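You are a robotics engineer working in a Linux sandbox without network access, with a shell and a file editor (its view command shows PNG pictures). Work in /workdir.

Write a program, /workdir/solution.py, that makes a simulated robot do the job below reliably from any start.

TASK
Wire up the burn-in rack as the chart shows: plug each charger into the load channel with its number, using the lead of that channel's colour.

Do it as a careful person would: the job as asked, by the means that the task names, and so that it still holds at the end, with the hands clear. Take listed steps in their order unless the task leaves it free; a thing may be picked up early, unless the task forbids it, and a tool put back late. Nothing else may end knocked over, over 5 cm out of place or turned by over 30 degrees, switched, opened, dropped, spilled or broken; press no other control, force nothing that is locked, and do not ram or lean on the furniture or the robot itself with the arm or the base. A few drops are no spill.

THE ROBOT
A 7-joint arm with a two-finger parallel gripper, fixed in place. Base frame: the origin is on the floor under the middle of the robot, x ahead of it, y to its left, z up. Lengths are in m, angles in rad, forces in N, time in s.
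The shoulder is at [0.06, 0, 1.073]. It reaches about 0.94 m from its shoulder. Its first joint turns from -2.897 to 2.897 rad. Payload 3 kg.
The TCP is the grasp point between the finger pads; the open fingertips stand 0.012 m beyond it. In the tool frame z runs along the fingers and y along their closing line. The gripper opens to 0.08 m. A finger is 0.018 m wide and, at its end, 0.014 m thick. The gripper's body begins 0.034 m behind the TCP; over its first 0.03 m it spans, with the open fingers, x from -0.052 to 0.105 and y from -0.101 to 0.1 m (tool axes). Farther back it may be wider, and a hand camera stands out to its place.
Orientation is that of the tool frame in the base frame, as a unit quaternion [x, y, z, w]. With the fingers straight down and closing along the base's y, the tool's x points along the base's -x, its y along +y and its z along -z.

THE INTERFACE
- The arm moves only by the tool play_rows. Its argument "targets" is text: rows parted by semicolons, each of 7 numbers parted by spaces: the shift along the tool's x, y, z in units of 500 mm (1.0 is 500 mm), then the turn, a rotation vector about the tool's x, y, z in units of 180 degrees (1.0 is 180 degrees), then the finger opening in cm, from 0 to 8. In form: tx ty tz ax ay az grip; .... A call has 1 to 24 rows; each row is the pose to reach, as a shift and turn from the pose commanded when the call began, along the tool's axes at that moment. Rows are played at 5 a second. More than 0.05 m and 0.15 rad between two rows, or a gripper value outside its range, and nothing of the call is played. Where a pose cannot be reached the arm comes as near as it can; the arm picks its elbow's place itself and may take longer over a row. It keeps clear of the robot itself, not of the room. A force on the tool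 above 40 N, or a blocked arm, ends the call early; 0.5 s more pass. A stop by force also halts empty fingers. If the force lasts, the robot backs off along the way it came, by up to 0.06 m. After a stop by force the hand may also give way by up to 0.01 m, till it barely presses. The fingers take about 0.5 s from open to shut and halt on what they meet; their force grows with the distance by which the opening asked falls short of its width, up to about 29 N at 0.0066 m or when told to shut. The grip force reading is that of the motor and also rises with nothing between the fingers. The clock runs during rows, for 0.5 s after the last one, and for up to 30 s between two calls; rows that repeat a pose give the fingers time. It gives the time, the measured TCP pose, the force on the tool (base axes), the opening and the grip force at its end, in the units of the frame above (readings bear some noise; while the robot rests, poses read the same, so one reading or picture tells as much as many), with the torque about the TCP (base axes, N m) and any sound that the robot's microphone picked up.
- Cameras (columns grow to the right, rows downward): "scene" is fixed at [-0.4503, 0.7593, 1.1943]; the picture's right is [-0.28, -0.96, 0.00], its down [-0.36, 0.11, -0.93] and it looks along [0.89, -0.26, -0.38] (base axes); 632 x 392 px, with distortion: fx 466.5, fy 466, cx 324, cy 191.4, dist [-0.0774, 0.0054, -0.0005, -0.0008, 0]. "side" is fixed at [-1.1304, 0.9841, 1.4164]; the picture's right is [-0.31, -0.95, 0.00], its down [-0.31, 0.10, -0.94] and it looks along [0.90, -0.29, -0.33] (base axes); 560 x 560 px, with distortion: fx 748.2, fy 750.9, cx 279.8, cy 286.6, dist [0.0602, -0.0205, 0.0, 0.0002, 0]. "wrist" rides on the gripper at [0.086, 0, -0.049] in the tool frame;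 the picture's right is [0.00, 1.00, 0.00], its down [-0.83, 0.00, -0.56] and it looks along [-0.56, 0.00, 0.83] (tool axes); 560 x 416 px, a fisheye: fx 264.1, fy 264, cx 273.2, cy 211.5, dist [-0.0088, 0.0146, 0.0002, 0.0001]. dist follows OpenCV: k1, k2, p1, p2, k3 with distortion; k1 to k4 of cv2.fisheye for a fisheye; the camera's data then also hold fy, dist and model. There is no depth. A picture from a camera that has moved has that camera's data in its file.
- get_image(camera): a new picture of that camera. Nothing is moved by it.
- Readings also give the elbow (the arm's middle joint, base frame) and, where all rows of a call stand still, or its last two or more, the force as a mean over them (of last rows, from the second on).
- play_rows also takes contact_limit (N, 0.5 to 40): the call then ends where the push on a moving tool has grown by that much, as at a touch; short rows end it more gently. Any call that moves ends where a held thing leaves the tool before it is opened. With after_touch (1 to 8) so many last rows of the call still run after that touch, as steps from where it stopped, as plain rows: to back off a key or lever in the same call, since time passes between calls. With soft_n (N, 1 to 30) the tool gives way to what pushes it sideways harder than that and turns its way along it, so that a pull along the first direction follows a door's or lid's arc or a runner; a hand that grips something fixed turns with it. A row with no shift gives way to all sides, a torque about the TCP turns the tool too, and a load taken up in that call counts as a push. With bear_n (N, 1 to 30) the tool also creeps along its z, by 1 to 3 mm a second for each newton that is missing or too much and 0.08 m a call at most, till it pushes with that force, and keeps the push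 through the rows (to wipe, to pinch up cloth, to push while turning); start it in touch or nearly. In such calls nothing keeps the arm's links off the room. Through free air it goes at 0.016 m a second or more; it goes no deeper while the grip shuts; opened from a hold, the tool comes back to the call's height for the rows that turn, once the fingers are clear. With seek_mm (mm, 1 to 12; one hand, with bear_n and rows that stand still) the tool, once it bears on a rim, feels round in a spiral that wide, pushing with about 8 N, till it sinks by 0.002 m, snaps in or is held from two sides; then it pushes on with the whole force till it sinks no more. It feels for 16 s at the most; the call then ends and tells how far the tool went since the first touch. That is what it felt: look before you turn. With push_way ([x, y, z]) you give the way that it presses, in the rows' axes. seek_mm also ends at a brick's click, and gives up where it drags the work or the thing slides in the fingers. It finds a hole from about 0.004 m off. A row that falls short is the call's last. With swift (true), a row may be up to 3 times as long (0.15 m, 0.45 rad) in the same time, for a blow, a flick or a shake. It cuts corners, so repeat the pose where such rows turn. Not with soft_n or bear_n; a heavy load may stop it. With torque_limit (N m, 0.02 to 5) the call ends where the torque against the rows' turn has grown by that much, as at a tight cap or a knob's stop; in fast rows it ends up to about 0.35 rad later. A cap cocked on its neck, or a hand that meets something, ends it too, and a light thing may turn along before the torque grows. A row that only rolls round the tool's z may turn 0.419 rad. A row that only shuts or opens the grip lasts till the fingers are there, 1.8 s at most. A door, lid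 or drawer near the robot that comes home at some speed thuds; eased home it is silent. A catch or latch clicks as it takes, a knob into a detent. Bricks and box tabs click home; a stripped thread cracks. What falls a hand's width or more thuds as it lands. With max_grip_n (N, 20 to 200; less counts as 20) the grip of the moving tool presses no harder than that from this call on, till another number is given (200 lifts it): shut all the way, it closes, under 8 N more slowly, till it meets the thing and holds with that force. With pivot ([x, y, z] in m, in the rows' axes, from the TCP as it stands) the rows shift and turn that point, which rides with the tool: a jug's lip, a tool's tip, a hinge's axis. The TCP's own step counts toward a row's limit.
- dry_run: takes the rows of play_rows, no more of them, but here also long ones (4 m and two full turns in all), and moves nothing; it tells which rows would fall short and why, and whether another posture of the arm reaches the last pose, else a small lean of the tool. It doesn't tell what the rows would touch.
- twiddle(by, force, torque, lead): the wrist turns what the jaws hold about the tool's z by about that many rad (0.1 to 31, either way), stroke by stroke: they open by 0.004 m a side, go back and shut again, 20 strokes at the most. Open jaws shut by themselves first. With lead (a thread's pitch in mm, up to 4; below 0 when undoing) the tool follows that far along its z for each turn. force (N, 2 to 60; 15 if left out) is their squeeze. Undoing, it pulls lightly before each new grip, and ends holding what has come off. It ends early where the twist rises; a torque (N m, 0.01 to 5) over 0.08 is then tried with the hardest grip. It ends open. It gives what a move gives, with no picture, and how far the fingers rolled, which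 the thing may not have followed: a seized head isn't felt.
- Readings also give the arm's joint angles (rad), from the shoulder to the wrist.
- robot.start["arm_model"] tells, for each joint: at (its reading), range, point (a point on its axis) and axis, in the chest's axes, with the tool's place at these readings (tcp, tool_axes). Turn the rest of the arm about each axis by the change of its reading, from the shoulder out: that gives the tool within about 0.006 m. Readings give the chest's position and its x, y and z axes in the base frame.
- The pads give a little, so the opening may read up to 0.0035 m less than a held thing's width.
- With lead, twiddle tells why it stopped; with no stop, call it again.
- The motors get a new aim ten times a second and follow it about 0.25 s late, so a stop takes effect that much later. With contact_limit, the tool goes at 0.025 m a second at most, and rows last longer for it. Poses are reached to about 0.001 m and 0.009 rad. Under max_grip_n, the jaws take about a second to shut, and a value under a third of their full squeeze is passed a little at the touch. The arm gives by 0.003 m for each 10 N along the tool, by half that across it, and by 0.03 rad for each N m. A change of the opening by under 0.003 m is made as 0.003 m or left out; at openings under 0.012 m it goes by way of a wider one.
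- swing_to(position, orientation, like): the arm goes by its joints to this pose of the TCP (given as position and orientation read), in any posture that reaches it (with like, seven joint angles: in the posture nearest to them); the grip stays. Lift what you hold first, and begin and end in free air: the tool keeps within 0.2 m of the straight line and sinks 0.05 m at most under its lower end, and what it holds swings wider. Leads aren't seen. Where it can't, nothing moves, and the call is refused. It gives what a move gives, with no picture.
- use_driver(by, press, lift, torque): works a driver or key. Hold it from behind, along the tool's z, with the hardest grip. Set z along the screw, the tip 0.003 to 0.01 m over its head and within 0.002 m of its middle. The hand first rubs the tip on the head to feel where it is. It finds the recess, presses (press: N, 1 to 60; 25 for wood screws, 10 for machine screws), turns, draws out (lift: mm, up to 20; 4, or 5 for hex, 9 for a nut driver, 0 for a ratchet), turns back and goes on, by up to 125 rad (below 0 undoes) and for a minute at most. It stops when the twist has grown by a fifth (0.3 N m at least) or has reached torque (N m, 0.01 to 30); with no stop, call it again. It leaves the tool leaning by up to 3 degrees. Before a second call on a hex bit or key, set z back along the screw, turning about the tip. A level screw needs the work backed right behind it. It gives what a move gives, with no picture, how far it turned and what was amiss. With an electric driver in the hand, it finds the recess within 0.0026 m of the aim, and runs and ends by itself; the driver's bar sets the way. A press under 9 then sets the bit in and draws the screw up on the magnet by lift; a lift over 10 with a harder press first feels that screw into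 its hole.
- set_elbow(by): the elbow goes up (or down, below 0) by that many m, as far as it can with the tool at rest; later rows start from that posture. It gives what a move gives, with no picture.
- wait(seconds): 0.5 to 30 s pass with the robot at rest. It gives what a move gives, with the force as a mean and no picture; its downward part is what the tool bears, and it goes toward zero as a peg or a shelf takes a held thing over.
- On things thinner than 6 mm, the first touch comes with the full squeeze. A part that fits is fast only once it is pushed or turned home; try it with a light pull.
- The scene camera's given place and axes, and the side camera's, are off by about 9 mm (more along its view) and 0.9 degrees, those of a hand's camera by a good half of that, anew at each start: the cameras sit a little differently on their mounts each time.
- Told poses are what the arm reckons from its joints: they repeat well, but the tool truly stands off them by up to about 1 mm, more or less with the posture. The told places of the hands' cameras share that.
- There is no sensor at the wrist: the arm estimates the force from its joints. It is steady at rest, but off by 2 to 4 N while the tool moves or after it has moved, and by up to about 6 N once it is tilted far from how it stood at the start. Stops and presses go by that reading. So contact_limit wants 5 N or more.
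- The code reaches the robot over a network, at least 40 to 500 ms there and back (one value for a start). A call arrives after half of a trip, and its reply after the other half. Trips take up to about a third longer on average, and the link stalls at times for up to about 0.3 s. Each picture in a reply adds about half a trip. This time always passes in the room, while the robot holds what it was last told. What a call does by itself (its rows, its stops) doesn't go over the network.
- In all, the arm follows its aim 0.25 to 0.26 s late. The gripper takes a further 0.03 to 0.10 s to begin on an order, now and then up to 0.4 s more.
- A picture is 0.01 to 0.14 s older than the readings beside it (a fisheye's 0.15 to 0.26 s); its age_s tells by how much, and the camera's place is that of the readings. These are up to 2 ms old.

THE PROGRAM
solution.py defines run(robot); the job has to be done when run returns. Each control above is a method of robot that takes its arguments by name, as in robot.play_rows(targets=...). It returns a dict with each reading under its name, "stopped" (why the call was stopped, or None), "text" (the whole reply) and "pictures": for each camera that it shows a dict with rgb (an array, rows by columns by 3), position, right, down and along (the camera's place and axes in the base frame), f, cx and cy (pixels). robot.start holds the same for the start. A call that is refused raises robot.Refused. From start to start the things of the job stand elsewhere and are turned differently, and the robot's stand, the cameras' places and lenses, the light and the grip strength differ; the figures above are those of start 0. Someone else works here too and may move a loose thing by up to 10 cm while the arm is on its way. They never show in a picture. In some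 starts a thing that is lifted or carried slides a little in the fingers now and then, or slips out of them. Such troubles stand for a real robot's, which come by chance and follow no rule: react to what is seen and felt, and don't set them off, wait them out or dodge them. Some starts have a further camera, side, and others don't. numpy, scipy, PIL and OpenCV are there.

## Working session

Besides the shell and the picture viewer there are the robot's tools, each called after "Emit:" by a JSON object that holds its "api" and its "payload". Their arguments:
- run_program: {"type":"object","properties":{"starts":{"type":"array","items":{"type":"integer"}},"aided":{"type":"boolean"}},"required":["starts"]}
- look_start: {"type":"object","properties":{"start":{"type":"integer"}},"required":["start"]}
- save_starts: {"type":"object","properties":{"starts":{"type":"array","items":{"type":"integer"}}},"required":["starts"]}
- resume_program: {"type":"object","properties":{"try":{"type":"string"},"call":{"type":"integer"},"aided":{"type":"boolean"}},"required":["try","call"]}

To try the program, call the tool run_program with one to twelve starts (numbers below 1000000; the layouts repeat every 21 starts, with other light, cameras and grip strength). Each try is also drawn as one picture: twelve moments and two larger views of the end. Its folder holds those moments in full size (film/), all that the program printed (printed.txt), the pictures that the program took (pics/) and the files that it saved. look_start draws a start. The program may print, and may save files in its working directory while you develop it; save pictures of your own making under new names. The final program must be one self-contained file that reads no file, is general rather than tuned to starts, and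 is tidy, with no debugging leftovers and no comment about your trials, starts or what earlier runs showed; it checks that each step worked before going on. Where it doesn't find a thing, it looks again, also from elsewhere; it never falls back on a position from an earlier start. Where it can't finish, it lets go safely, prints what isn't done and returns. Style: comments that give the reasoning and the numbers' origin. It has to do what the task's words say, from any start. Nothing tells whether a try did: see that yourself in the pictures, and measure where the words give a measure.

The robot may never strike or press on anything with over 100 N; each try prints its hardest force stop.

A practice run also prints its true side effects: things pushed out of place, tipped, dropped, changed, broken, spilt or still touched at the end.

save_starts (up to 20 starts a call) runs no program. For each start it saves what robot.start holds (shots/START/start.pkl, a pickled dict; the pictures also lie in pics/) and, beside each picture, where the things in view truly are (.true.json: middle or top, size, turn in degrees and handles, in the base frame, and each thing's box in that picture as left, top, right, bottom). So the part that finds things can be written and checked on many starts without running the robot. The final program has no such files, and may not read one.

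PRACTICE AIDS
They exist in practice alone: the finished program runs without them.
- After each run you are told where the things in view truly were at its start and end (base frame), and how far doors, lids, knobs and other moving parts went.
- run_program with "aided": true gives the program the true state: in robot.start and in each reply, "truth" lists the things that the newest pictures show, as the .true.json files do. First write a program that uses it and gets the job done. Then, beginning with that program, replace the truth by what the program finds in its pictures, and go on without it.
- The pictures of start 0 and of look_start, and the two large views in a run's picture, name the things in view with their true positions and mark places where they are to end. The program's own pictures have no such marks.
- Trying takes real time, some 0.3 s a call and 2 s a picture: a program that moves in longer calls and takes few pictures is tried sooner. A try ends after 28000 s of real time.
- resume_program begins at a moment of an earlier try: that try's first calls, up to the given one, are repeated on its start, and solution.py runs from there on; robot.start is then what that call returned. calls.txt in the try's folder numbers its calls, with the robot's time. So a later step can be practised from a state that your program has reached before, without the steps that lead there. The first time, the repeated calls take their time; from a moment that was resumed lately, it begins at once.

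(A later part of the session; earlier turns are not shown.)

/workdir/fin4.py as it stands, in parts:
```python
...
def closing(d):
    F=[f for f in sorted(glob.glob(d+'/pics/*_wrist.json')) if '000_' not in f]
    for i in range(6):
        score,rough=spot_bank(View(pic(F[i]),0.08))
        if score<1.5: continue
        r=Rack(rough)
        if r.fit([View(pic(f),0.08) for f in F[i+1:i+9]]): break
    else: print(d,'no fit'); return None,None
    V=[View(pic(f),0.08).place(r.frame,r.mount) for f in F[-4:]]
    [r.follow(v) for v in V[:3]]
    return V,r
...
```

Emit:
{"api": "run_program", "payload": {"starts": [156,157,158,159,161,162,164,165,166,167,169,171]}}

```text
start 156: the program ran to its end; ended at 985 s after 496 calls; force stops 0; side effects: none; picture: runs/049_start156/film.png
truly, at the start (base frame, m): red lead middle [0.434, 0.449, 0.742]; red flat plug middle [0.527, 0.453, 0.745], turned -100.0 degrees; red barrel plug middle [0.521, 0.414, 0.745], turned -100.0 degrees; yellow lead middle [0.463, 0.633, 0.742]; yellow flat plug middle [0.551, 0.666, 0.745], turned -82.0 degrees; yellow barrel plug middle [0.557, 0.626, 0.745], turned -82.0 degrees; green lead middle [0.449, 0.246, 0.742]; green flat plug middle [0.542, 0.26, 0.745], turned -94.0 degrees; green barrel plug middle [0.539, 0.22, 0.745], turned -94.0 degrees; blue lead middle [0.413, 0.554, 0.742]; blue flat plug middle [0.506, 0.554, 0.745], turned -103.0 degrees; blue barrel plug middle [0.498, 0.515, 0.745], turned -103.0 degrees; orange lead middle [0.38, 0.069, 0.742]; orange flat plug middle [0.473, 0.082, 0.745], turned -95.0 degrees; orange barrel plug middle [0.47, 0.042, 0.745], turned -95.0 degrees; white lead middle [0.428, 0.38, 0.742]
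truly, at the end (base frame, m): red lead middle [0.575, 0.506, 0.782]; red flat plug middle [0.669, 0.507, 0.852], turned -90.0 degrees; red barrel plug middle [0.575, 0.507, 0.772], turned -9.0 degrees; yellow lead middle [0.572, 0.451, 0.784]; yellow flat plug middle [0.669, 0.445, 0.852], turned -90.0 degrees; yellow barrel plug middle [0.575, 0.445, 0.772], turned -90.0 degrees; green lead middle [0.572, 0.387, 0.784]; green flat plug middle [0.669, 0.383, 0.852], turned -90.0 degrees; green barrel plug middle [0.575, 0.383, 0.772], turned -90.0 degrees; blue lead middle [0.577, 0.315, 0.784]; blue flat plug middle [0.669, 0.321, 0.852], turned -90.0 degrees; blue barrel plug middle [0.575, 0.32, 0.772], turned -143.0 degrees; orange lead middle [0.581, 0.289, 0.788]; orange flat plug middle [0.669, 0.259, 0.852], turned -90.0 degrees; orange barrel plug middle [0.575, 0.259, 0.772], turned -90.0 degrees; white lead middle [0.575, 0.205, 0.789]
Channel 4: the blue barrel plug snapped in, but the picture doesn't confirm it.

start 157: the program ran to its end; ended at 1763 s after 953 calls; force stops 0; side effects: none; picture: runs/049_start157/film.png
truly, at the start (base frame, m): red lead middle [0.184, 0.469, 0.742]; red flat plug middle [0.221, 0.555, 0.745], turned -35.0 degrees; red barrel plug middle [0.254, 0.532, 0.745], turned -35.0 degrees; yellow lead middle [0.052, 0.681, 0.742]; yellow flat plug middle [0.086, 0.768, 0.745], turned -34.0 degrees; yellow barrel plug middle [0.119, 0.746, 0.745], turned -34.0 degrees; green lead middle [0.326, 0.341, 0.742]; green flat plug middle [0.343, 0.433, 0.745], turned -26.0 degrees; green barrel plug middle [0.38, 0.419, 0.745], turned -23.0 degrees; blue lead middle [0.11, 0.601, 0.742]; blue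 flat plug middle [0.16, 0.68, 0.745], turned -44.0 degrees; blue barrel plug middle [0.189, 0.652, 0.745], turned -44.0 degrees; orange lead middle [0.39, 0.209, 0.742]; orange flat plug middle [0.458, 0.274, 0.745], turned -59.0 degrees; orange barrel plug middle [0.479, 0.24, 0.746], turned -59.0 degrees; white lead middle [0.28, 0.434, 0.742]
truly, at the end (base frame, m): red lead middle [0.222, 0.663, 0.79]; red flat plug middle [0.306, 0.72, 0.852], turned -45.0 degrees; red barrel plug middle [0.226, 0.66, 0.772], turned -45.0 degrees; yellow lead middle [0.271, 0.612, 0.784]; yellow flat plug middle [0.35, 0.676, 0.852], turned -45.0 degrees; yellow barrel plug middle [0.269, 0.616, 0.772], turned -46.0 degrees; green lead middle [0.31, 0.571, 0.787]; green flat plug middle [0.394, 0.633, 0.852], turned -45.0 degrees; green barrel plug middle [0.313, 0.572, 0.772], turned -45.0 degrees; blue lead middle [0.355, 0.529, 0.789]; blue flat plug middle [0.438, 0.589, 0.852], turned -45.0 degrees; blue barrel plug middle [0.357, 0.528, 0.772], turned -45.0 degrees; orange lead middle [0.401, 0.486, 0.792]; orange flat plug middle [0.481, 0.545, 0.852], turned -45.0 degrees; orange barrel plug middle [0.401, 0.484, 0.772], turned -44.0 degrees; white lead middle [0.432, 0.465, 0.792]
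A step with the green lead failed: its barrel plug can't be gripped.
A step with the green lead failed: its barrel plug can't be gripped.
A step with the purple lead failed: its barrel plug can't be gripped.
A step with the purple lead failed: its barrel plug can't be gripped.
A step with the purple lead failed: its barrel plug can't be gripped.
A step with the black lead failed: there is no room to grip its lead.
A step with the black lead failed: the fingers shut to 0.0000 m.
A step with the black lead failed: its flat plug isn't in sight.
A step with the black lead failed: its barrel plug didn't go in.

start 158: the program ran to its end; ended at 1257 s after 541 calls; force stops 0; side effects: none; picture: runs/049_start158/film.png
truly, at the start (base frame, m): red lead middle [0.19, 0.517, 0.742]; red flat plug middle [0.244, 0.593, 0.745], turned -47.0 degrees; red barrel plug middle [0.271, 0.564, 0.745], turned -47.0 degrees; yellow lead middle [0.074, 0.704, 0.742]; yellow flat plug middle [0.139, 0.772, 0.745], turned -56.0 degrees; yellow barrel plug middle [0.161, 0.739, 0.745], turned -56.0 degrees; green lead middle [0.346, 0.399, 0.742]; green flat plug middle [0.397, 0.477, 0.745], turned -46.0 degrees; green barrel plug middle [0.425, 0.449, 0.745], turned -46.0 degrees; blue lead middle [0.145, 0.587, 0.742]; blue flat plug middle [0.188, 0.67, 0.745], turned -40.0 degrees; blue barrel plug middle [0.219, 0.645, 0.745], turned -40.0 degrees; orange lead middle [0.485, 0.271, 0.744]; orange flat plug middle [0.519, 0.359, 0.745], turned -34.0 degrees; orange barrel plug middle [0.553, 0.335, 0.746], turned -35.0 degrees; white lead middle [0.275, 0.438, 0.742]
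truly, at the end (base frame, m): red lead middle [0.239, 0.701, 0.791]; red flat plug middle [0.327, 0.761, 0.852], turned -45.0 degrees; red barrel plug middle [0.239, 0.701, 0.772], turned -44.0 degrees; yellow lead middle [0.284, 0.655, 0.791]; yellow flat plug middle [0.37, 0.717, 0.852], turned -45.0 degrees; yellow barrel plug middle [0.283, 0.657, 0.772], turned -44.0 degrees; green lead middle [0.329, 0.611, 0.788]; green flat plug middle [0.414, 0.673, 0.852], turned -45.0 degrees; green barrel plug middle [0.327, 0.614, 0.772], turned -44.0 degrees; blue lead middle [0.372, 0.569, 0.791]; blue flat plug middle [0.458, 0.63, 0.852], turned -45.0 degrees; blue barrel plug middle [0.371, 0.57, 0.772], turned -44.0 degrees; orange lead middle [0.416, 0.525, 0.789]; orange flat plug middle [0.502, 0.586, 0.852], turned -45.0 degrees; orange barrel plug middle [0.415, 0.527, 0.772], turned -45.0 degrees; white lead middle [0.464, 0.478, 0.792]
A step with the black lead failed: there is no room to grip its lead.
A step with the black lead failed: there is no room to grip its lead.

start 159: the program ran to its end; ended at 1104 s after 506 calls; force stops 0; side effects: none; picture: runs/049_start159/film.png
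truly, at the start (base frame, m): red lead middle [0.177, 0.523, 0.742]; red flat plug middle [0.203, 0.612, 0.745], turned -29.0 degrees; red barrel plug middle [0.238, 0.593, 0.745], turned -29.0 degrees; yellow lead middle [0.018, 0.636, 0.742]; yellow flat plug middle [0.043, 0.726, 0.745], turned -28.0 degrees; yellow barrel plug middle [0.078, 0.708, 0.745], turned -28.0 degrees; green lead middle [0.284, 0.422, 0.742]; green flat plug middle [0.334, 0.502, 0.745], turned -45.0 degrees; green barrel plug middle [0.362, 0.474, 0.745], turned -45.0 degrees; blue lead middle [0.116, 0.563, 0.742]; blue flat plug middle [0.129, 0.655, 0.745], turned -21.0 degrees; blue barrel plug middle [0.166, 0.641, 0.745], turned -21.0 degrees; orange lead middle [0.356, 0.254, 0.742]; orange flat plug middle [0.432, 0.31, 0.745], turned -66.0 degrees; orange barrel plug middle [0.448, 0.273, 0.745], turned -66.0 degrees; white lead middle [0.236, 0.464, 0.742]
truly, at the end (base frame, m): red lead middle [0.184, 0.688, 0.785]; red flat plug middle [0.256, 0.761, 0.852], turned -45.0 degrees; red barrel plug middle [0.166, 0.709, 0.772], turned -37.0 degrees; yellow lead middle [0.214, 0.659, 0.788]; yellow flat plug middle [0.3, 0.717, 0.852], turned -45.0 degrees; yellow barrel plug middle [0.21, 0.666, 0.771], turned -44.0 degrees; green lead middle [0.267, 0.6, 0.784]; green flat plug middle [0.344, 0.673, 0.852], turned -45.0 degrees; green barrel plug middle [0.254, 0.622, 0.772], turned 30.0 degrees; blue lead middle [0.301, 0.575, 0.788]; blue flat plug middle [0.387, 0.63, 0.852], turned -45.0 degrees; blue barrel plug middle [0.298, 0.579, 0.772], turned -45.0 degrees; orange lead middle [0.347, 0.528, 0.788]; orange flat plug middle [0.431, 0.586, 0.852], turned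 -45.0 degrees; orange barrel plug middle [0.342, 0.535, 0.772], turned -45.0 degrees; white lead middle [0.388, 0.486, 0.789]
A step with the green lead failed: the fingers didn't get down.
A step with the green lead failed: the fingers didn't get down.

start 161: the program ran to its end; ended at 820 s after 427 calls; force stops 0; side effects: none; picture: runs/049_start161/film.png
truly, at the start (base frame, m): red lead middle [0.097, 0.378, 0.742]; red flat plug middle [0.133, 0.464, 0.745], turned -36.0 degrees; red barrel plug middle [0.167, 0.441, 0.745], turned -35.0 degrees; yellow lead middle [-0.109, 0.693, 0.742]; yellow flat plug middle [-0.041, 0.757, 0.745], turned -60.0 degrees; yellow barrel plug middle [-0.02, 0.722, 0.745], turned -60.0 degrees; green lead middle [0.209, 0.413, 0.742]; green flat plug middle [0.245, 0.499, 0.745], turned -35.0 degrees; green barrel plug middle [0.278, 0.476, 0.745], turned -35.0 degrees; blue lead middle [-0.025, 0.567, 0.742]; blue flat plug middle [0.021, 0.648, 0.745], turned -42.0 degrees; blue barrel plug middle [0.051, 0.621, 0.745], turned -42.0 degrees; orange lead middle [0.321, 0.204, 0.742]; orange flat plug middle [0.336, 0.296, 0.745], turned -22.0 degrees; orange barrel plug middle [0.374, 0.281, 0.745], turned -22.0 degrees; white lead middle [0.122, 0.459, 0.742]
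truly, at the end (base frame, m): red lead middle [0.11, 0.699, 0.785]; red flat plug middle [0.185, 0.761, 0.852], turned -45.0 degrees; red barrel plug middle [0.119, 0.694, 0.771], turned -45.0 degrees; yellow lead middle [0.164, 0.651, 0.787]; yellow flat plug middle [0.229, 0.717, 0.852], turned -45.0 degrees; yellow barrel plug middle [0.163, 0.65, 0.772], turned -44.0 degrees; green lead middle [0.19, 0.631, 0.789]; green flat plug middle [0.273, 0.674, 0.852], turned -45.0 degrees; green barrel plug middle [0.206, 0.607, 0.771], turned -44.0 degrees; blue lead middle [0.245, 0.569, 0.789]; blue flat plug middle [0.316, 0.63, 0.852], turned -45.0 degrees; blue barrel plug middle [0.251, 0.562, 0.772], turned -43.0 degrees; orange lead middle [0.275, 0.546, 0.791]; orange flat plug middle [0.36, 0.586, 0.852], turned -45.0 degrees; orange barrel plug middle [0.294, 0.519, 0.772], turned -45.0 degrees; white lead middle [0.338, 0.473, 0.782]

start 162: the program ran to its end; ended at 783 s after 434 calls; force stops 0; side effects: none; picture: runs/049_start162/film.png
truly, at the start (base frame, m): red lead middle [0.06, 0.581, 0.742]; red flat plug middle [0.141, 0.628, 0.745], turned -72.0 degrees; red barrel plug middle [0.153, 0.59, 0.745], turned -72.0 degrees; yellow lead middle [-0.109, 0.703, 0.742]; yellow flat plug middle [-0.038, 0.764, 0.745], turned -63.0 degrees; yellow barrel plug middle [-0.019, 0.728, 0.745], turned -63.0 degrees; green lead middle [0.177, 0.426, 0.742]; green flat plug middle [0.25, 0.484, 0.745], turned -65.0 degrees; green barrel plug middle [0.268, 0.448, 0.745], turned -65.0 degrees; blue lead middle [-0.057, 0.584, 0.743]; blue flat plug middle [0.027, 0.624, 0.745], turned -77.0 degrees; blue barrel plug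 middle [0.036, 0.585, 0.746], turned -77.0 degrees; orange lead middle [0.293, 0.259, 0.742]; orange flat plug middle [0.361, 0.323, 0.745], turned -60.0 degrees; orange barrel plug middle [0.381, 0.289, 0.745], turned -60.0 degrees; white lead middle [0.117, 0.429, 0.744]
truly, at the end (base frame, m): red lead middle [0.119, 0.693, 0.782]; red flat plug middle [0.185, 0.761, 0.852], turned -45.0 degrees; red barrel plug middle [0.121, 0.698, 0.772], turned -96.0 degrees; yellow lead middle [0.164, 0.652, 0.782]; yellow flat plug middle [0.229, 0.717, 0.852], turned -45.0 degrees; yellow barrel plug middle [0.165, 0.654, 0.771], turned -45.0 degrees; green lead middle [0.203, 0.608, 0.782]; green flat plug middle [0.273, 0.673, 0.852], turned -45.0 degrees; green barrel plug middle [0.208, 0.609, 0.771], turned -45.0 degrees; blue lead middle [0.243, 0.572, 0.787]; blue flat plug middle [0.316, 0.629, 0.853], turned -45.0 degrees; blue barrel plug middle [0.252, 0.565, 0.771], turned -45.0 degrees; orange lead middle [0.29, 0.521, 0.783]; orange flat plug middle [0.361, 0.586, 0.852], turned -45.0 degrees; orange barrel plug middle [0.295, 0.521, 0.772], turned -46.0 degrees; white lead middle [0.335, 0.481, 0.786]

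start 164: the program ran to its end; ended at 1672 s after 762 calls; force stops 0; side effects: none; picture: runs/049_start164/film.png
truly, at the start (base frame, m): red lead middle [0.226, 0.48, 0.743]; red flat plug middle [0.223, 0.573, 0.745], turned -8.0 degrees; red barrel plug middle [0.261, 0.566, 0.746], turned -12.0 degrees; yellow lead middle [0.145, 0.705, 0.742]; yellow flat plug middle [0.136, 0.798, 0.745], turned -7.0 degrees; yellow barrel plug middle [0.176, 0.793, 0.745], turned -7.0 degrees; green lead middle [0.328, 0.407, 0.742]; green flat plug middle [0.371, 0.491, 0.745], turned -40.0 degrees; green barrel plug middle [0.402, 0.465, 0.745], turned -40.0 degrees; blue lead middle [0.125, 0.632, 0.743]; blue flat plug middle [0.193, 0.695, 0.745], turned -60.0 degrees; blue barrel plug middle [0.214, 0.661, 0.745], turned -60.0 degrees; orange lead middle [0.492, 0.27, 0.744]; orange flat plug middle [0.513, 0.361, 0.745], turned -27.0 degrees; orange barrel plug middle [0.548, 0.344, 0.746], turned -23.0 degrees; white lead middle [0.274, 0.494, 0.743]
truly, at the end (base frame, m): red lead middle [0.257, 0.682, 0.787]; red flat plug middle [0.326, 0.761, 0.852], turned -45.0 degrees; red barrel plug middle [0.266, 0.676, 0.772], turned -44.0 degrees; yellow lead middle [0.298, 0.642, 0.788]; yellow flat plug middle [0.37, 0.717, 0.852], turned -45.0 degrees; yellow barrel plug middle [0.31, 0.633, 0.772], turned -44.0 degrees; green lead middle [0.343, 0.598, 0.787]; green flat plug middle [0.414, 0.674, 0.852], turned -45.0 degrees; green barrel plug middle [0.355, 0.589, 0.772], turned -44.0 degrees; blue lead middle [0.385, 0.559, 0.788]; blue flat plug middle [0.458, 0.63, 0.852], turned -45.0 degrees; blue barrel plug middle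 [0.399, 0.546, 0.772], turned -44.0 degrees; orange lead middle [0.433, 0.507, 0.785]; orange flat plug middle [0.502, 0.586, 0.852], turned -45.0 degrees; orange barrel plug middle [0.444, 0.503, 0.772], turned -44.0 degrees; white lead middle [0.476, 0.469, 0.783]
A step with the white lead failed: its flat plug can't be gripped.
A step with the purple lead failed: the fingers shut to 0.0160 m.
A step with the purple lead failed: its flat plug can't be gripped.
A step with the purple lead failed: it slipped out of the fingers.
A step with the black lead failed: its barrel plug can't be gripped.
A step with the black lead failed: its barrel plug can't be gripped.

start 165: the program ran to its end; ended at 1126 s after 519 calls; force stops 0; side effects: none; picture: runs/049_start165/film.png
truly, at the start (base frame, m): red lead middle [0.378, 0.219, 0.744]; red flat plug middle [0.455, 0.276, 0.745], turned -63.0 degrees; red barrel plug middle [0.466, 0.236, 0.745], turned -63.0 degrees; yellow lead middle [0.357, 0.525, 0.742]; yellow flat plug middle [0.425, 0.589, 0.745], turned -59.0 degrees; yellow barrel plug middle [0.445, 0.555, 0.745], turned -59.0 degrees; green lead middle [0.574, 0.144, 0.742]; green flat plug middle [0.622, 0.224, 0.745], turned -43.0 degrees; green barrel plug middle [0.651, 0.197, 0.745], turned -43.0 degrees; blue lead middle [0.374, 0.243, 0.743]; blue flat plug middle [0.388, 0.333, 0.745], turned -26.0 degrees; blue barrel plug middle [0.427, 0.321, 0.745], turned -20.0 degrees; orange lead middle [0.675, -0.039, 0.742]; orange flat plug middle [0.711, 0.048, 0.745], turned -35.0 degrees; orange barrel plug middle [0.744, 0.025, 0.745], turned -35.0 degrees; white lead middle [0.514, 0.202, 0.742]
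truly, at the end (base frame, m): red lead middle [0.464, 0.416, 0.786]; red flat plug middle [0.539, 0.478, 0.852], turned -45.0 degrees; red barrel plug middle [0.472, 0.412, 0.772], turned -45.0 degrees; yellow lead middle [0.511, 0.368, 0.784]; yellow flat plug middle [0.583, 0.434, 0.852], turned -45.0 degrees; yellow barrel plug middle [0.516, 0.368, 0.772], turned -45.0 degrees; green lead middle [0.559, 0.32, 0.784]; green flat plug middle [0.627, 0.39, 0.852], turned -45.0 degrees; green barrel plug middle [0.56, 0.324, 0.773], turned -112.0 degrees; blue lead middle [0.591, 0.29, 0.79]; blue flat plug middle [0.67, 0.347, 0.852], turned -45.0 degrees; blue barrel plug middle [0.604, 0.28, 0.772], turned -45.0 degrees; orange lead middle [0.617, 0.267, 0.797]; orange flat plug middle [0.714, 0.303, 0.852], turned -45.0 degrees; orange barrel plug middle [0.648, 0.237, 0.772], turned -45.0 degrees; white lead middle [0.671, 0.209, 0.786]
A step with the purple lead failed: its barrel plug didn't go in.
A step with the white lead failed: the fingers didn't get down.

start 166: the program ran to its end; ended at 850 s after 445 calls; force stops 0; side effects: none; picture: runs/049_start166/film.png
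truly, at the start (base frame, m): red lead middle [0.395, 0.355, 0.744]; red flat plug middle [0.484, 0.383, 0.745], turned -84.0 degrees; red barrel plug middle [0.488, 0.343, 0.746], turned -85.0 degrees; yellow lead middle [0.391, 0.499, 0.743]; yellow flat plug middle [0.456, 0.567, 0.745], turned -57.0 degrees; yellow barrel plug middle [0.478, 0.533, 0.746], turned -56.0 degrees; green lead middle [0.437, 0.235, 0.742]; green flat plug middle [0.53, 0.225, 0.745], turned -108.0 degrees; green barrel plug middle [0.517, 0.187, 0.745], turned -108.0 degrees; blue lead middle [0.418, 0.472, 0.744]; blue flat plug middle [0.51, 0.463, 0.745], turned -108.0 degrees; blue barrel plug middle [0.499, 0.425, 0.745], turned -107.0 degrees; orange lead middle [0.384, -0.026, 0.742]; orange flat plug middle [0.468, 0.015, 0.745], turned -77.0 degrees; orange barrel plug middle [0.478, -0.024, 0.745], turned -77.0 degrees; white lead middle [0.419, 0.313, 0.742]
truly, at the end (base frame, m): red lead middle [0.574, 0.455, 0.782]; red flat plug middle [0.669, 0.457, 0.852], turned -90.0 degrees; red barrel plug middle [0.575, 0.457, 0.772], turned 67.0 degrees; yellow lead middle [0.573, 0.369, 0.789]; yellow flat plug middle [0.669, 0.395, 0.852], turned 90.0 degrees; yellow barrel plug middle [0.576, 0.395, 0.772], turned -2.0 degrees; green lead middle [0.573, 0.339, 0.783]; green flat plug middle [0.669, 0.333, 0.852], turned -90.0 degrees; green barrel plug middle [0.576, 0.333, 0.772], turned -90.0 degrees; blue lead middle [0.572, 0.283, 0.787]; blue flat plug middle [0.669, 0.271, 0.851], turned -90.0 degrees; blue barrel plug middle [0.576, 0.27, 0.772], turned -89.0 degrees; orange lead middle [0.573, 0.216, 0.786]; orange flat plug middle [0.669, 0.209, 0.852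], turned -89.0 degrees; orange barrel plug middle [0.577, 0.208, 0.772], turned -89.0 degrees; white lead middle [0.573, 0.15, 0.783]

start 167: the program ran to its end; ended at 948 s after 473 calls; force stops 0; side effects: none; picture: runs/049_start167/film.png
truly, at the start (base frame, m): red lead middle [0.606, -0.107, 0.742]; red flat plug middle [0.696, -0.133, 0.745], turned -119.0 degrees; red barrel plug middle [0.677, -0.168, 0.745], turned -119.0 degrees; yellow lead middle [0.832, -0.041, 0.742]; yellow flat plug middle [0.925, -0.034, 0.745], turned -98.0 degrees; yellow barrel plug middle [0.92, -0.073, 0.745], turned -98.0 degrees; green lead middle [0.521, -0.239, 0.742]; green flat plug middle [0.6, -0.29, 0.745], turned -135.0 degrees; green barrel plug middle [0.572, -0.318, 0.745], turned -135.0 degrees; blue lead middle [0.677, -0.055, 0.742]; blue flat plug middle [0.767, -0.078, 0.745], turned -117.0 degrees; blue barrel plug middle [0.749, -0.114, 0.745], turned -117.0 degrees; orange lead middle [0.365, -0.325, 0.742]; orange flat plug middle [0.419, -0.402, 0.745], turned -157.0 degrees; orange barrel plug middle [0.382, -0.417, 0.745], turned -157.0 degrees; white lead middle [0.577, -0.202, 0.742]
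truly, at the end (base frame, m): red lead middle [0.806, -0.145, 0.787]; red flat plug middle [0.867, -0.22, 0.852], turned -135.0 degrees; red barrel plug middle [0.801, -0.154, 0.772], turned -135.0 degrees; yellow lead middle [0.758, -0.193, 0.783]; yellow flat plug middle [0.823, -0.264, 0.852], turned -135.0 degrees; yellow barrel plug middle [0.757, -0.198, 0.772], turned -135.0 degrees; green lead middle [0.71, -0.241, 0.783]; green flat plug middle [0.78, -0.308, 0.852], turned -135.0 degrees; green barrel plug middle [0.713, -0.242, 0.772], turned 24.0 degrees; blue lead middle [0.634, -0.287, 0.819]; blue flat plug middle [0.736, -0.352, 0.852], turned -135.0 degrees; blue barrel plug middle [0.669, -0.286, 0.772], turned 45.0 degrees; orange lead middle [0.626, -0.323, 0.785]; orange flat plug middle [0.692, -0.396, 0.852], turned -134.0 degrees; orange barrel plug middle [0.625, -0.33, 0.772], turned -135.0 degrees; white lead middle [0.58, -0.373, 0.783]

start 169: the program ran to its end; ended at 1062 s after 475 calls; force stops 0; side effects: none; picture: runs/049_start169/film.png
truly, at the start (base frame, m): red lead middle [0.575, 0.299, 0.742]; red flat plug middle [0.663, 0.33, 0.745], turned -83.0 degrees; red barrel plug middle [0.668, 0.29, 0.745], turned -83.0 degrees; yellow lead middle [0.655, 0.534, 0.742]; yellow flat plug middle [0.748, 0.548, 0.745], turned -94.0 degrees; yellow barrel plug middle [0.745, 0.508, 0.745], turned -94.0 degrees; green lead middle [0.569, 0.115, 0.744]; green flat plug middle [0.652, 0.156, 0.745], turned -76.0 degrees; green barrel plug middle [0.662, 0.122, 0.746], turned -74.0 degrees; blue lead middle [0.531, 0.438, 0.742]; blue flat plug middle [0.624, 0.445, 0.745], turned -98.0 degrees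; blue barrel plug middle [0.618, 0.406, 0.745], turned -98.0 degrees; orange lead middle [0.59, -0.044, 0.742]; orange flat plug middle [0.677, -0.01, 0.745], turned -81.0 degrees; orange barrel plug middle [0.683, -0.05, 0.745], turned -81.0 degrees; white lead middle [0.592, 0.238, 0.742]
truly, at the end (base frame, m): red lead middle [0.716, 0.42, 0.795]; red flat plug middle [0.819, 0.407, 0.852], turned -90.0 degrees; red barrel plug middle [0.713, 0.418, 0.773], turned -87.0 degrees; yellow lead middle [0.724, 0.382, 0.792]; yellow flat plug middle [0.819, 0.345, 0.852], turned -90.0 degrees; yellow barrel plug middle [0.714, 0.357, 0.772], turned -90.0 degrees; green lead middle [0.713, 0.297, 0.79]; green flat plug middle [0.819, 0.283, 0.852], turned -90.0 degrees; green barrel plug middle [0.714, 0.295, 0.772], turned -90.0 degrees; blue lead middle [0.716, 0.228, 0.788]; blue flat plug middle [0.819, 0.221, 0.852], turned -90.0 degrees; blue barrel plug middle [0.715, 0.233, 0.772], turned -90.0 degrees; orange lead middle [0.717, 0.171, 0.793]; orange flat plug middle [0.819, 0.159, 0.852], turned -90.0 degrees; orange barrel plug middle [0.714, 0.17, 0.772], turned -88.0 degrees; white lead middle [0.725, 0.135, 0.793]

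start 171: the program ran to its end; ended at 1428 s after 727 calls; force stops 0; side effects: none; picture: runs/049_start171/film.png
truly, at the start (base frame, m): red lead middle [0.46, 0.274, 0.742]; red flat plug middle [0.551, 0.295, 0.745], turned -89.0 degrees; red barrel plug middle [0.552, 0.255, 0.745], turned -89.0 degrees; yellow lead middle [0.612, 0.515, 0.742]; yellow flat plug middle [0.705, 0.524, 0.745], turned -97.0 degrees; yellow barrel plug middle [0.701, 0.484, 0.745], turned -97.0 degrees; green lead middle [0.466, 0.069, 0.743]; green flat plug middle [0.561, 0.095, 0.745], turned -88.0 degrees; green barrel plug middle [0.553, 0.057, 0.746], turned -82.0 degrees; blue lead middle [0.458, 0.388, 0.742]; blue flat plug middle [0.551, 0.394, 0.745], turned -99.0 degrees; blue barrel plug middle [0.545, 0.354, 0.745], turned -99.0 degrees; orange lead middle [0.393, -0.094, 0.742]; orange flat plug middle [0.481, -0.062, 0.745], turned -83.0 degrees; orange barrel plug middle [0.487, -0.101, 0.745], turned -83.0 degrees; white lead middle [0.477, 0.188, 0.742]
truly, at the end (base frame, m): red lead middle [0.624, 0.375, 0.787]; red flat plug middle [0.724, 0.377, 0.852], turned -90.0 degrees; red barrel plug middle [0.625, 0.357, 0.772], turned -90.0 degrees; yellow lead middle [0.623, 0.31, 0.787]; yellow flat plug middle [0.725, 0.315, 0.852], turned -90.0 degrees; yellow barrel plug middle [0.625, 0.295, 0.772], turned -90.0 degrees; green lead middle [0.622, 0.236, 0.784]; green flat plug middle [0.725, 0.253, 0.852], turned -90.0 degrees; green barrel plug middle [0.626, 0.233, 0.772], turned 92.0 degrees; blue lead middle [0.624, 0.19, 0.787]; blue flat plug middle [0.725, 0.191, 0.852], turned -90.0 degrees; blue barrel plug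 middle [0.626, 0.171, 0.772], turned -90.0 degrees; orange lead middle [0.623, 0.126, 0.786]; orange flat plug middle [0.725, 0.129, 0.852], turned -90.0 degrees; orange barrel plug middle [0.626, 0.109, 0.772], turned -89.0 degrees; white lead middle [0.621, 0.058, 0.792]
A step with the white lead failed: its barrel plug didn't go in.
A step with the white lead failed: its barrel plug can't be gripped.
A step with the black lead failed: its flat plug isn't in sight.
A step with the black lead failed: its flat plug isn't in sight.
A step with the black lead failed: the fingers didn't get down.
A step with the black lead failed: the fingers shut to 0.0000 m.
A step with the black lead failed: its flat plug isn't in sight.
A step with the black lead failed: the fingers shut to 0.0000 m.
```

```bash
cd /workdir && cp solution.py solution_049.py && cp -r src src_049 && python3 fin4.py runs/049_start* | cut -c1-125
```

```text
start156 flat -1.0 -0.5 -1.5 -1.5 -1.0 -1.5 -1.5 -3.0 | barrel -1.0 -1.0 -0.5 3.0 -1.5 -1.0 -1.0 0.0 | bank mm [-0.3  0.2] | 
start157 flat inf inf inf 2.0 inf inf 10.0 inf | barrel inf inf -2.5 -3.0 0.0 inf inf -1.0 | bank mm [0. 0.] | "A step with t
start158 flat -2.0 -1.0 -2.0 -1.5 -1.5 -1.5 -1.0 -2.5 | barrel -1.5 -1.0 -1.0 -1.5 -2.0 -0.5 -1.5 -1.0 | bank mm [-0.1  0.2] 
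start159 flat -1.0 0.0 -1.0 -1.0 -0.5 -0.5 -1.5 -2.0 | barrel -2.0 -1.0 -1.5 -1.5 -2.0 -1.5 -1.0 -1.0 | bank mm [0.1 0.2] | "
start161 flat -1.5 -1.5 -1.0 -1.0 -1.0 -1.5 -0.5 -1.5 | barrel -1.5 -0.5 -0.5 -0.5 -1.0 -1.0 0.0 0.5 | bank mm [0.3 0.3] | ''
start162 flat -1.0 -1.0 -1.0 -1.5 -1.0 -1.0 -0.5 -1.0 | barrel -2.0 -1.5 -1.5 -1.5 -1.5 -0.5 -2.0 -1.0 | bank mm [-0.6  1.5] 
start164 flat -2.0 -1.5 -1.5 -1.5 -1.5 -2.0 -1.5 -2.0 | barrel -2.5 -2.0 -1.0 -1.0 -1.5 -0.5 -0.5 0.0 | bank mm [-0.3  0.1] |
start165 flat -1.5 -1.0 -1.5 -1.5 -1.0 -2.0 -1.5 -2.0 | barrel -3.0 -2.5 -1.0 -1.0 -1.5 -0.5 -0.5 1.0 | bank mm [-0.3  0.3] |
start166 flat -1.5 -1.0 -1.5 -1.0 -1.0 -1.5 0.0 -1.0 | barrel -1.5 -2.0 -1.0 -1.0 -2.0 -1.0 -1.0 -0.5 | bank mm [0.4 1.1] | '
start167 flat -1.5 -2.0 -2.0 -2.0 -1.0 -2.0 -1.5 -2.0 | barrel -2.0 -2.0 -1.5 -1.0 -1.5 -1.0 0.0 -0.5 | bank mm [ 0.1 -0.1] |
start169 flat -1.0 -1.0 -1.5 -1.5 -1.5 -1.5 -1.0 -1.5 | barrel -1.0 -2.0 -1.5 -1.0 -1.0 -1.0 -1.5 -0.5 | bank mm [-0.1 -0.1] 
start171 flat -1.5 -1.0 -1.5 -1.0 -1.5 -2.0 -1.5 -2.0 | barrel -2.0 -2.0 -1.0 -1.0 -1.5 -0.5 -1.0 0.5 | bank mm [-0.3  0.6] |
```

View /workdir/v/a.png

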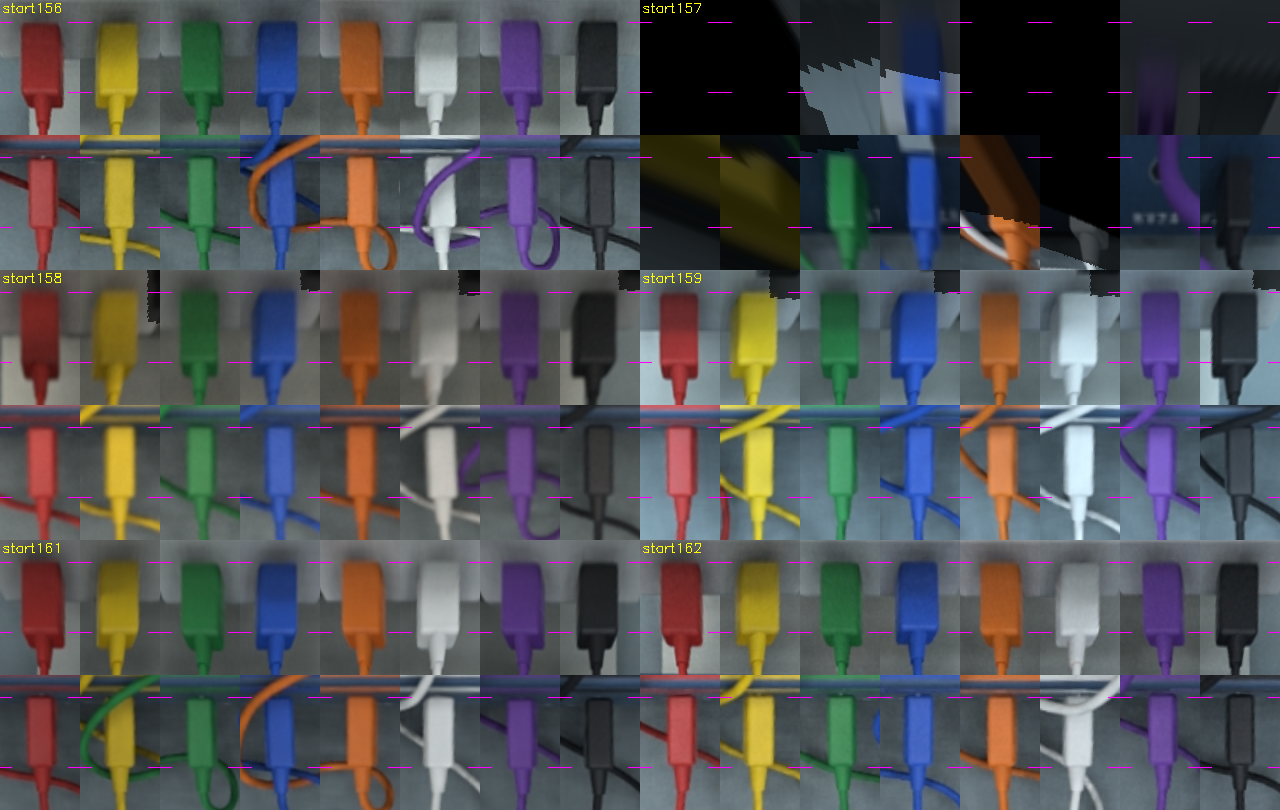

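View /workdir/v/b.png

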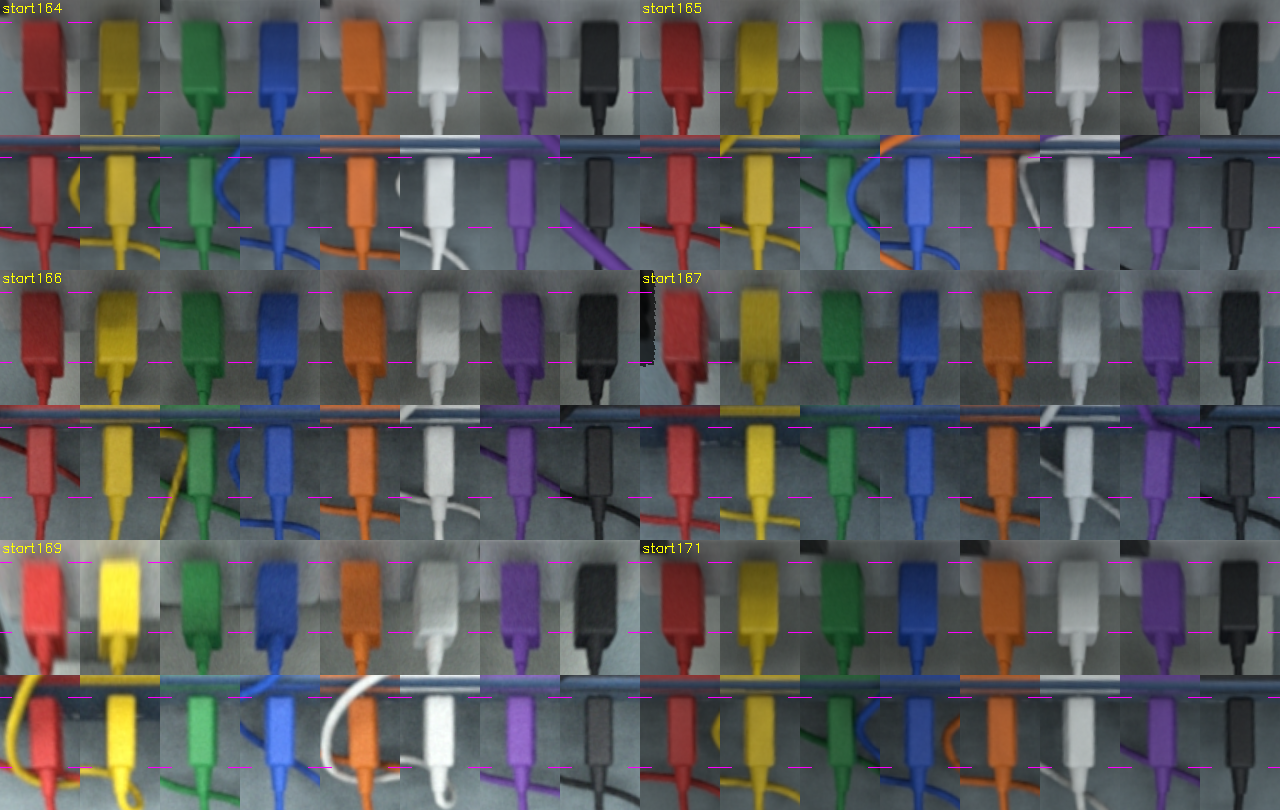

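```bash
cd /workdir && ls runs/049_start157/pics | grep -c wrist.png; grep -c get_image runs/049_start157/calls.txt; ls -la runs/049_start157/film; tail -14 runs/049_start157/calls.txt
```

```text
225
224
total 2860
drwxr-xr-x 2 agent agent   4096 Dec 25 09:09 .
drwxr-xr-x 4 agent agent   4096 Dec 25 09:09 ..
-rw-r--r-- 1 agent agent 260234 Jan  1  1970 00_0s.png
-rw-r--r-- 1 agent agent 249108 Jan  1  1970 01_50s.png
-rw-r--r-- 1 agent agent 245710 Jan  1  1970 02_106s.png
-rw-r--r-- 1 agent agent 243087 Jan  1  1970 03_173s.png
-rw-r--r-- 1 agent agent 240601 Jan  1  1970 04_283s.png
-rw-r--r-- 1 agent agent 240019 Jan  1  1970 05_442s.png
-rw-r--r-- 1 agent agent 237184 Jan  1  1970 06_609s.png
-rw-r--r-- 1 agent agent 237059 Jan  1  1970 07_792s.png
-rw-r--r-- 1 agent agent 236324 Jan  1  1970 08_983s.png
-rw-r--r-- 1 agent agent 228015 Jan  1  1970 09_1212s.png
-rw-r--r-- 1 agent agent 235226 Jan  1  1970 10_1494s.png
-rw-r--r-- 1 agent agent 250383 Jan  1  1970 11_1763s.png
940 1745.0 s play_rows
941 1746.8 s play_rows
942 1748.5 s play_rows
943 1749.7 s play_rows
944 1749.9 s get_image
945 1752.9 s play_rows
946 1753.0 s get_image
947 1755.1 s play_rows
948 1755.2 s get_image
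949 1757.3 s play_rows
950 1757.5 s get_image
951 1759.5 s play_rows
952 1759.6 s get_image
953 1762.5 s play_rows
```

View /workdir/runs/049_start157/film.png

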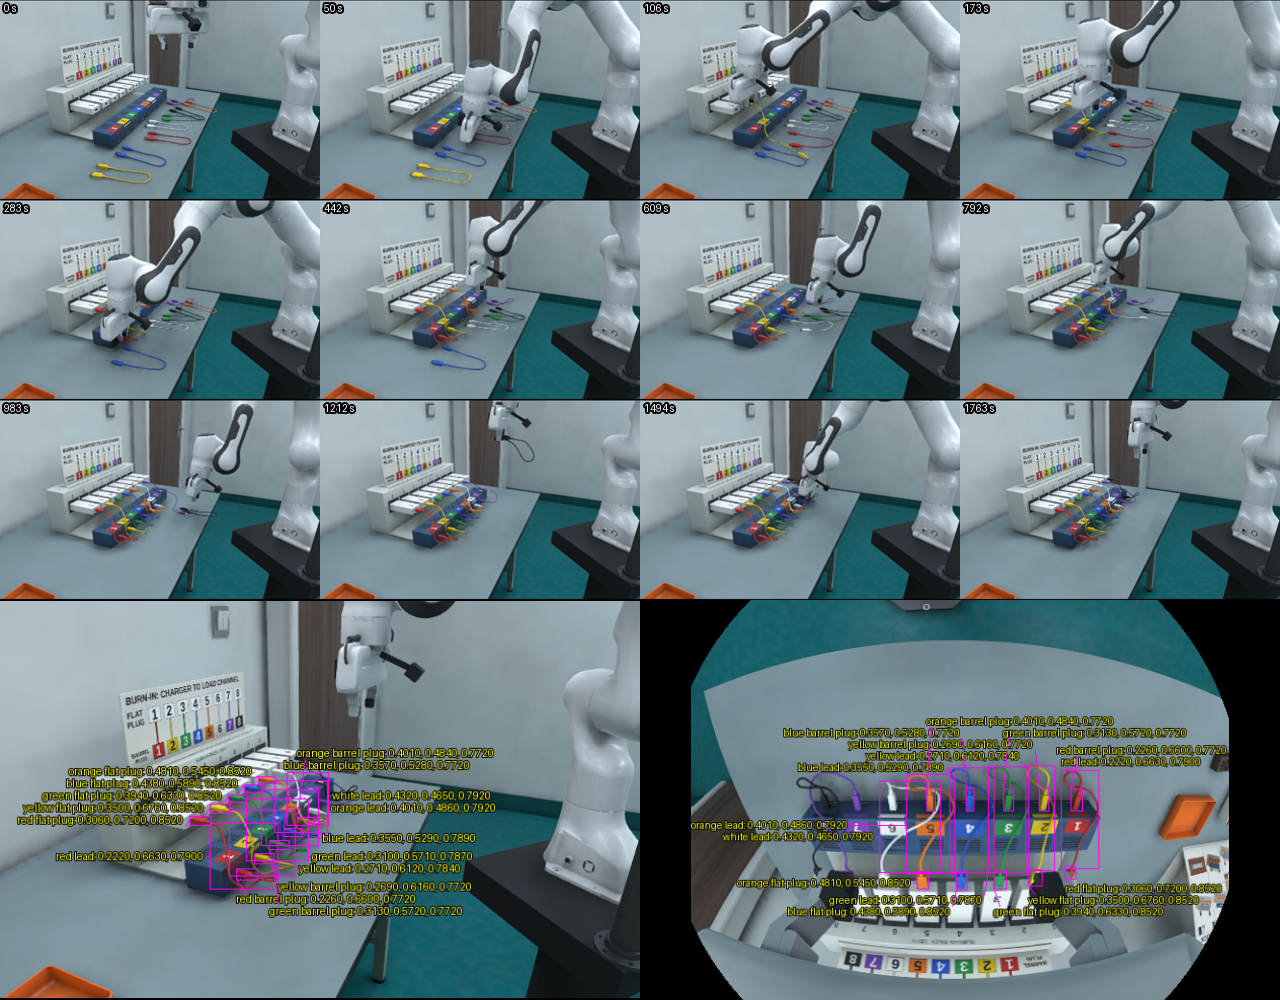

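```bash
cd /workdir && ls runs/049_start157/pics | grep wrist.json | sed -n '1,3p;96,104p;220,226p' | tr '\n' ' '; sed -i "s|F=\[f for f in sorted(glob.glob(d+'/pics/\*_wrist.json')) if '000_' not in f\]|F=sorted(glob.glob(d+'/pics/*_wrist.json'),key=lambda f:int(os.path.basename(f).split('_')[0]))[1:]|" fin4.py; echo; python3 fin4.py runs/049_start157 runs/049_start165 | cut -c1-125
```

```text
000_wrist.json 004_wrist.json 007_wrist.json 401_wrist.json 403_wrist.json 410_wrist.json 412_wrist.json 414_wrist.json 417_wrist.json 435_wrist.json 438_wrist.json 445_wrist.json 971_wrist.json 973_wrist.json 975_wrist.json 990_wrist.json 992_wrist.json 998_wrist.json 
start157 flat -2.5 -1.0 -1.0 -1.0 -0.5 -0.5 0.0 -0.5 | barrel -3.0 -2.5 -1.5 -1.0 -1.0 -1.0 -1.0 10.0 | bank mm [0.4 0.1] | "
start165 flat -1.5 -1.0 -1.5 -1.5 -1.0 -2.0 -1.5 -2.0 | barrel -3.0 -2.5 -1.0 -1.0 -1.5 -0.5 -0.5 1.0 | bank mm [-0.3  0.3] |
```

View /workdir/v/a.png

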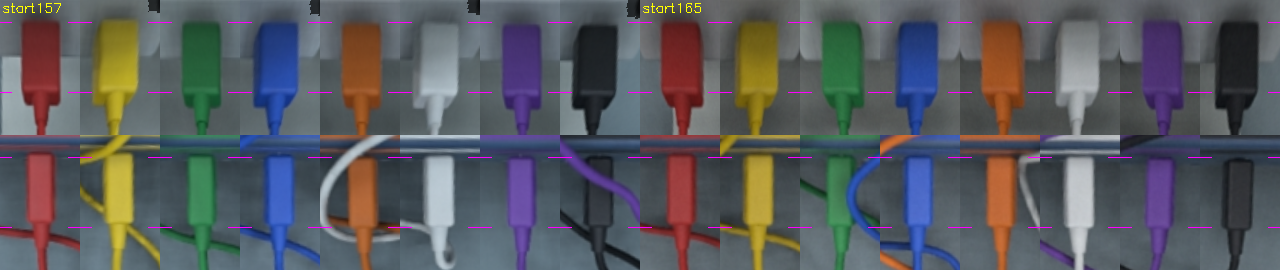

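Emit:
{"api": "save_starts", "payload": {"starts": [1001,1002,1003,1004,1005,1006,1007,1008,1009,1010,1011,1012,1013,1014,1015,1016,1017,1018,1019,1020]}}

```text
shots/1001: start.pkl, pics/000_scene.true.json, pics/000_wrist.true.json, pics/000_side.true.json
shots/1002: start.pkl, pics/000_scene.true.json, pics/000_wrist.true.json, pics/000_side.true.json
shots/1003: start.pkl, pics/000_scene.true.json, pics/000_wrist.true.json, pics/000_side.true.json
shots/1004: start.pkl, pics/000_scene.true.json, pics/000_wrist.true.json, pics/000_side.true.json
shots/1005: start.pkl, pics/000_scene.true.json, pics/000_wrist.true.json, pics/000_side.true.json
shots/1006: start.pkl, pics/000_scene.true.json, pics/000_wrist.true.json, pics/000_side.true.json
shots/1007: start.pkl, pics/000_scene.true.json, pics/000_wrist.true.json, pics/000_side.true.json
shots/1008: start.pkl, pics/000_scene.true.json, pics/000_wrist.true.json, pics/000_side.true.json
shots/1009: start.pkl, pics/000_scene.true.json, pics/000_wrist.true.json, pics/000_side.true.json
shots/1010: start.pkl, pics/000_scene.true.json, pics/000_wrist.true.json, pics/000_side.true.json
shots/1011: start.pkl, pics/000_scene.true.json, pics/000_wrist.true.json, pics/000_side.true.json
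shots/1012: start.pkl, pics/000_scene.true.json, pics/000_wrist.true.json, pics/000_side.true.json
shots/1013: start.pkl, pics/000_scene.true.json, pics/000_wrist.true.json, pics/000_side.true.json
shots/1014: start.pkl, pics/000_scene.true.json, pics/000_wrist.true.json, pics/000_side.true.json
shots/1015: start.pkl, pics/000_scene.true.json, pics/000_wrist.true.json, pics/000_side.true.json
shots/1016: start.pkl, pics/000_scene.true.json, pics/000_wrist.true.json, pics/000_side.true.json
shots/1017: start.pkl, pics/000_scene.true.json, pics/000_wrist.true.json, pics/000_side.true.json
shots/1018: start.pkl, pics/000_scene.true.json, pics/000_wrist.true.json, pics/000_side.true.json
shots/1019: start.pkl, pics/000_scene.true.json, pics/000_wrist.true.json, pics/000_side.true.json
shots/1020: start.pkl, pics/000_scene.true.json, pics/000_wrist.true.json, pics/000_side.true.json
```

Emit:
{"api": "save_starts", "payload": {"starts": [20001,20002,20003,20004,20005,20006,20007,20008,20009,20010,20011,20012,20013,20014,20015,20016,20017,20018,20019,20020]}}

```text
shots/20001: start.pkl, pics/000_scene.true.json, pics/000_wrist.true.json, pics/000_side.true.json
shots/20002: start.pkl, pics/000_scene.true.json, pics/000_wrist.true.json, pics/000_side.true.json
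shots/20003: start.pkl, pics/000_scene.true.json, pics/000_wrist.true.json, pics/000_side.true.json
shots/20004: start.pkl, pics/000_scene.true.json, pics/000_wrist.true.json, pics/000_side.true.json
shots/20005: start.pkl, pics/000_scene.true.json, pics/000_wrist.true.json, pics/000_side.true.json
shots/20006: start.pkl, pics/000_scene.true.json, pics/000_wrist.true.json, pics/000_side.true.json
shots/20007: start.pkl, pics/000_scene.true.json, pics/000_wrist.true.json, pics/000_side.true.json
shots/20008: start.pkl, pics/000_scene.true.json, pics/000_wrist.true.json, pics/000_side.true.json
shots/20009: start.pkl, pics/000_scene.true.json, pics/000_wrist.true.json, pics/000_side.true.json
shots/20010: start.pkl, pics/000_scene.true.json, pics/000_wrist.true.json, pics/000_side.true.json
shots/20011: start.pkl, pics/000_scene.true.json, pics/000_wrist.true.json, pics/000_side.true.json
shots/20012: start.pkl, pics/000_scene.true.json, pics/000_wrist.true.json, pics/000_side.true.json
shots/20013: start.pkl, pics/000_scene.true.json, pics/000_wrist.true.json, pics/000_side.true.json
shots/20014: start.pkl, pics/000_scene.true.json, pics/000_wrist.true.json, pics/000_side.true.json
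shots/20015: start.pkl, pics/000_scene.true.json, pics/000_wrist.true.json, pics/000_side.true.json
shots/20016: start.pkl, pics/000_scene.true.json, pics/000_wrist.true.json, pics/000_side.true.json
shots/20017: start.pkl, pics/000_scene.true.json, pics/000_wrist.true.json, pics/000_side.true.json
shots/20018: start.pkl, pics/000_scene.true.json, pics/000_wrist.true.json, pics/000_side.true.json
shots/20019: start.pkl, pics/000_scene.true.json, pics/000_wrist.true.json, pics/000_side.true.json
shots/20020: start.pkl, pics/000_scene.true.json, pics/000_wrist.true.json, pics/000_side.true.json
```

Emit:
{"api": "save_starts", "payload": {"starts": [700001,700002,700003,700004,700005,700006,700007,700008,700009,700010,700011,700012,700013,700014,700015,700016,700017,700018,700019,700020]}}

```text
shots/700001: start.pkl, pics/000_scene.true.json, pics/000_wrist.true.json, pics/000_side.true.json
shots/700002: start.pkl, pics/000_scene.true.json, pics/000_wrist.true.json, pics/000_side.true.json
shots/700003: start.pkl, pics/000_scene.true.json, pics/000_wrist.true.json, pics/000_side.true.json
shots/700004: start.pkl, pics/000_scene.true.json, pics/000_wrist.true.json, pics/000_side.true.json
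shots/700005: start.pkl, pics/000_scene.true.json, pics/000_wrist.true.json, pics/000_side.true.json
shots/700006: start.pkl, pics/000_scene.true.json, pics/000_wrist.true.json, pics/000_side.true.json
shots/700007: start.pkl, pics/000_scene.true.json, pics/000_wrist.true.json, pics/000_side.true.json
shots/700008: start.pkl, pics/000_scene.true.json, pics/000_wrist.true.json, pics/000_side.true.json
shots/700009: start.pkl, pics/000_scene.true.json, pics/000_wrist.true.json, pics/000_side.true.json
shots/700010: start.pkl, pics/000_scene.true.json, pics/000_wrist.true.json, pics/000_side.true.json
shots/700011: start.pkl, pics/000_scene.true.json, pics/000_wrist.true.json, pics/000_side.true.json
shots/700012: start.pkl, pics/000_scene.true.json, pics/000_wrist.true.json, pics/000_side.true.json
shots/700013: start.pkl, pics/000_scene.true.json, pics/000_wrist.true.json, pics/000_side.true.json
shots/700014: start.pkl, pics/000_scene.true.json, pics/000_wrist.true.json, pics/000_side.true.json
shots/700015: start.pkl, pics/000_scene.true.json, pics/000_wrist.true.json, pics/000_side.true.json
shots/700016: start.pkl, pics/000_scene.true.json, pics/000_wrist.true.json, pics/000_side.true.json
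shots/700017: start.pkl, pics/000_scene.true.json, pics/000_wrist.true.json, pics/000_side.true.json
shots/700018: start.pkl, pics/000_scene.true.json, pics/000_wrist.true.json, pics/000_side.true.json
shots/700019: start.pkl, pics/000_scene.true.json, pics/000_wrist.true.json, pics/000_side.true.json
shots/700020: start.pkl, pics/000_scene.true.json, pics/000_wrist.true.json, pics/000_side.true.json
```

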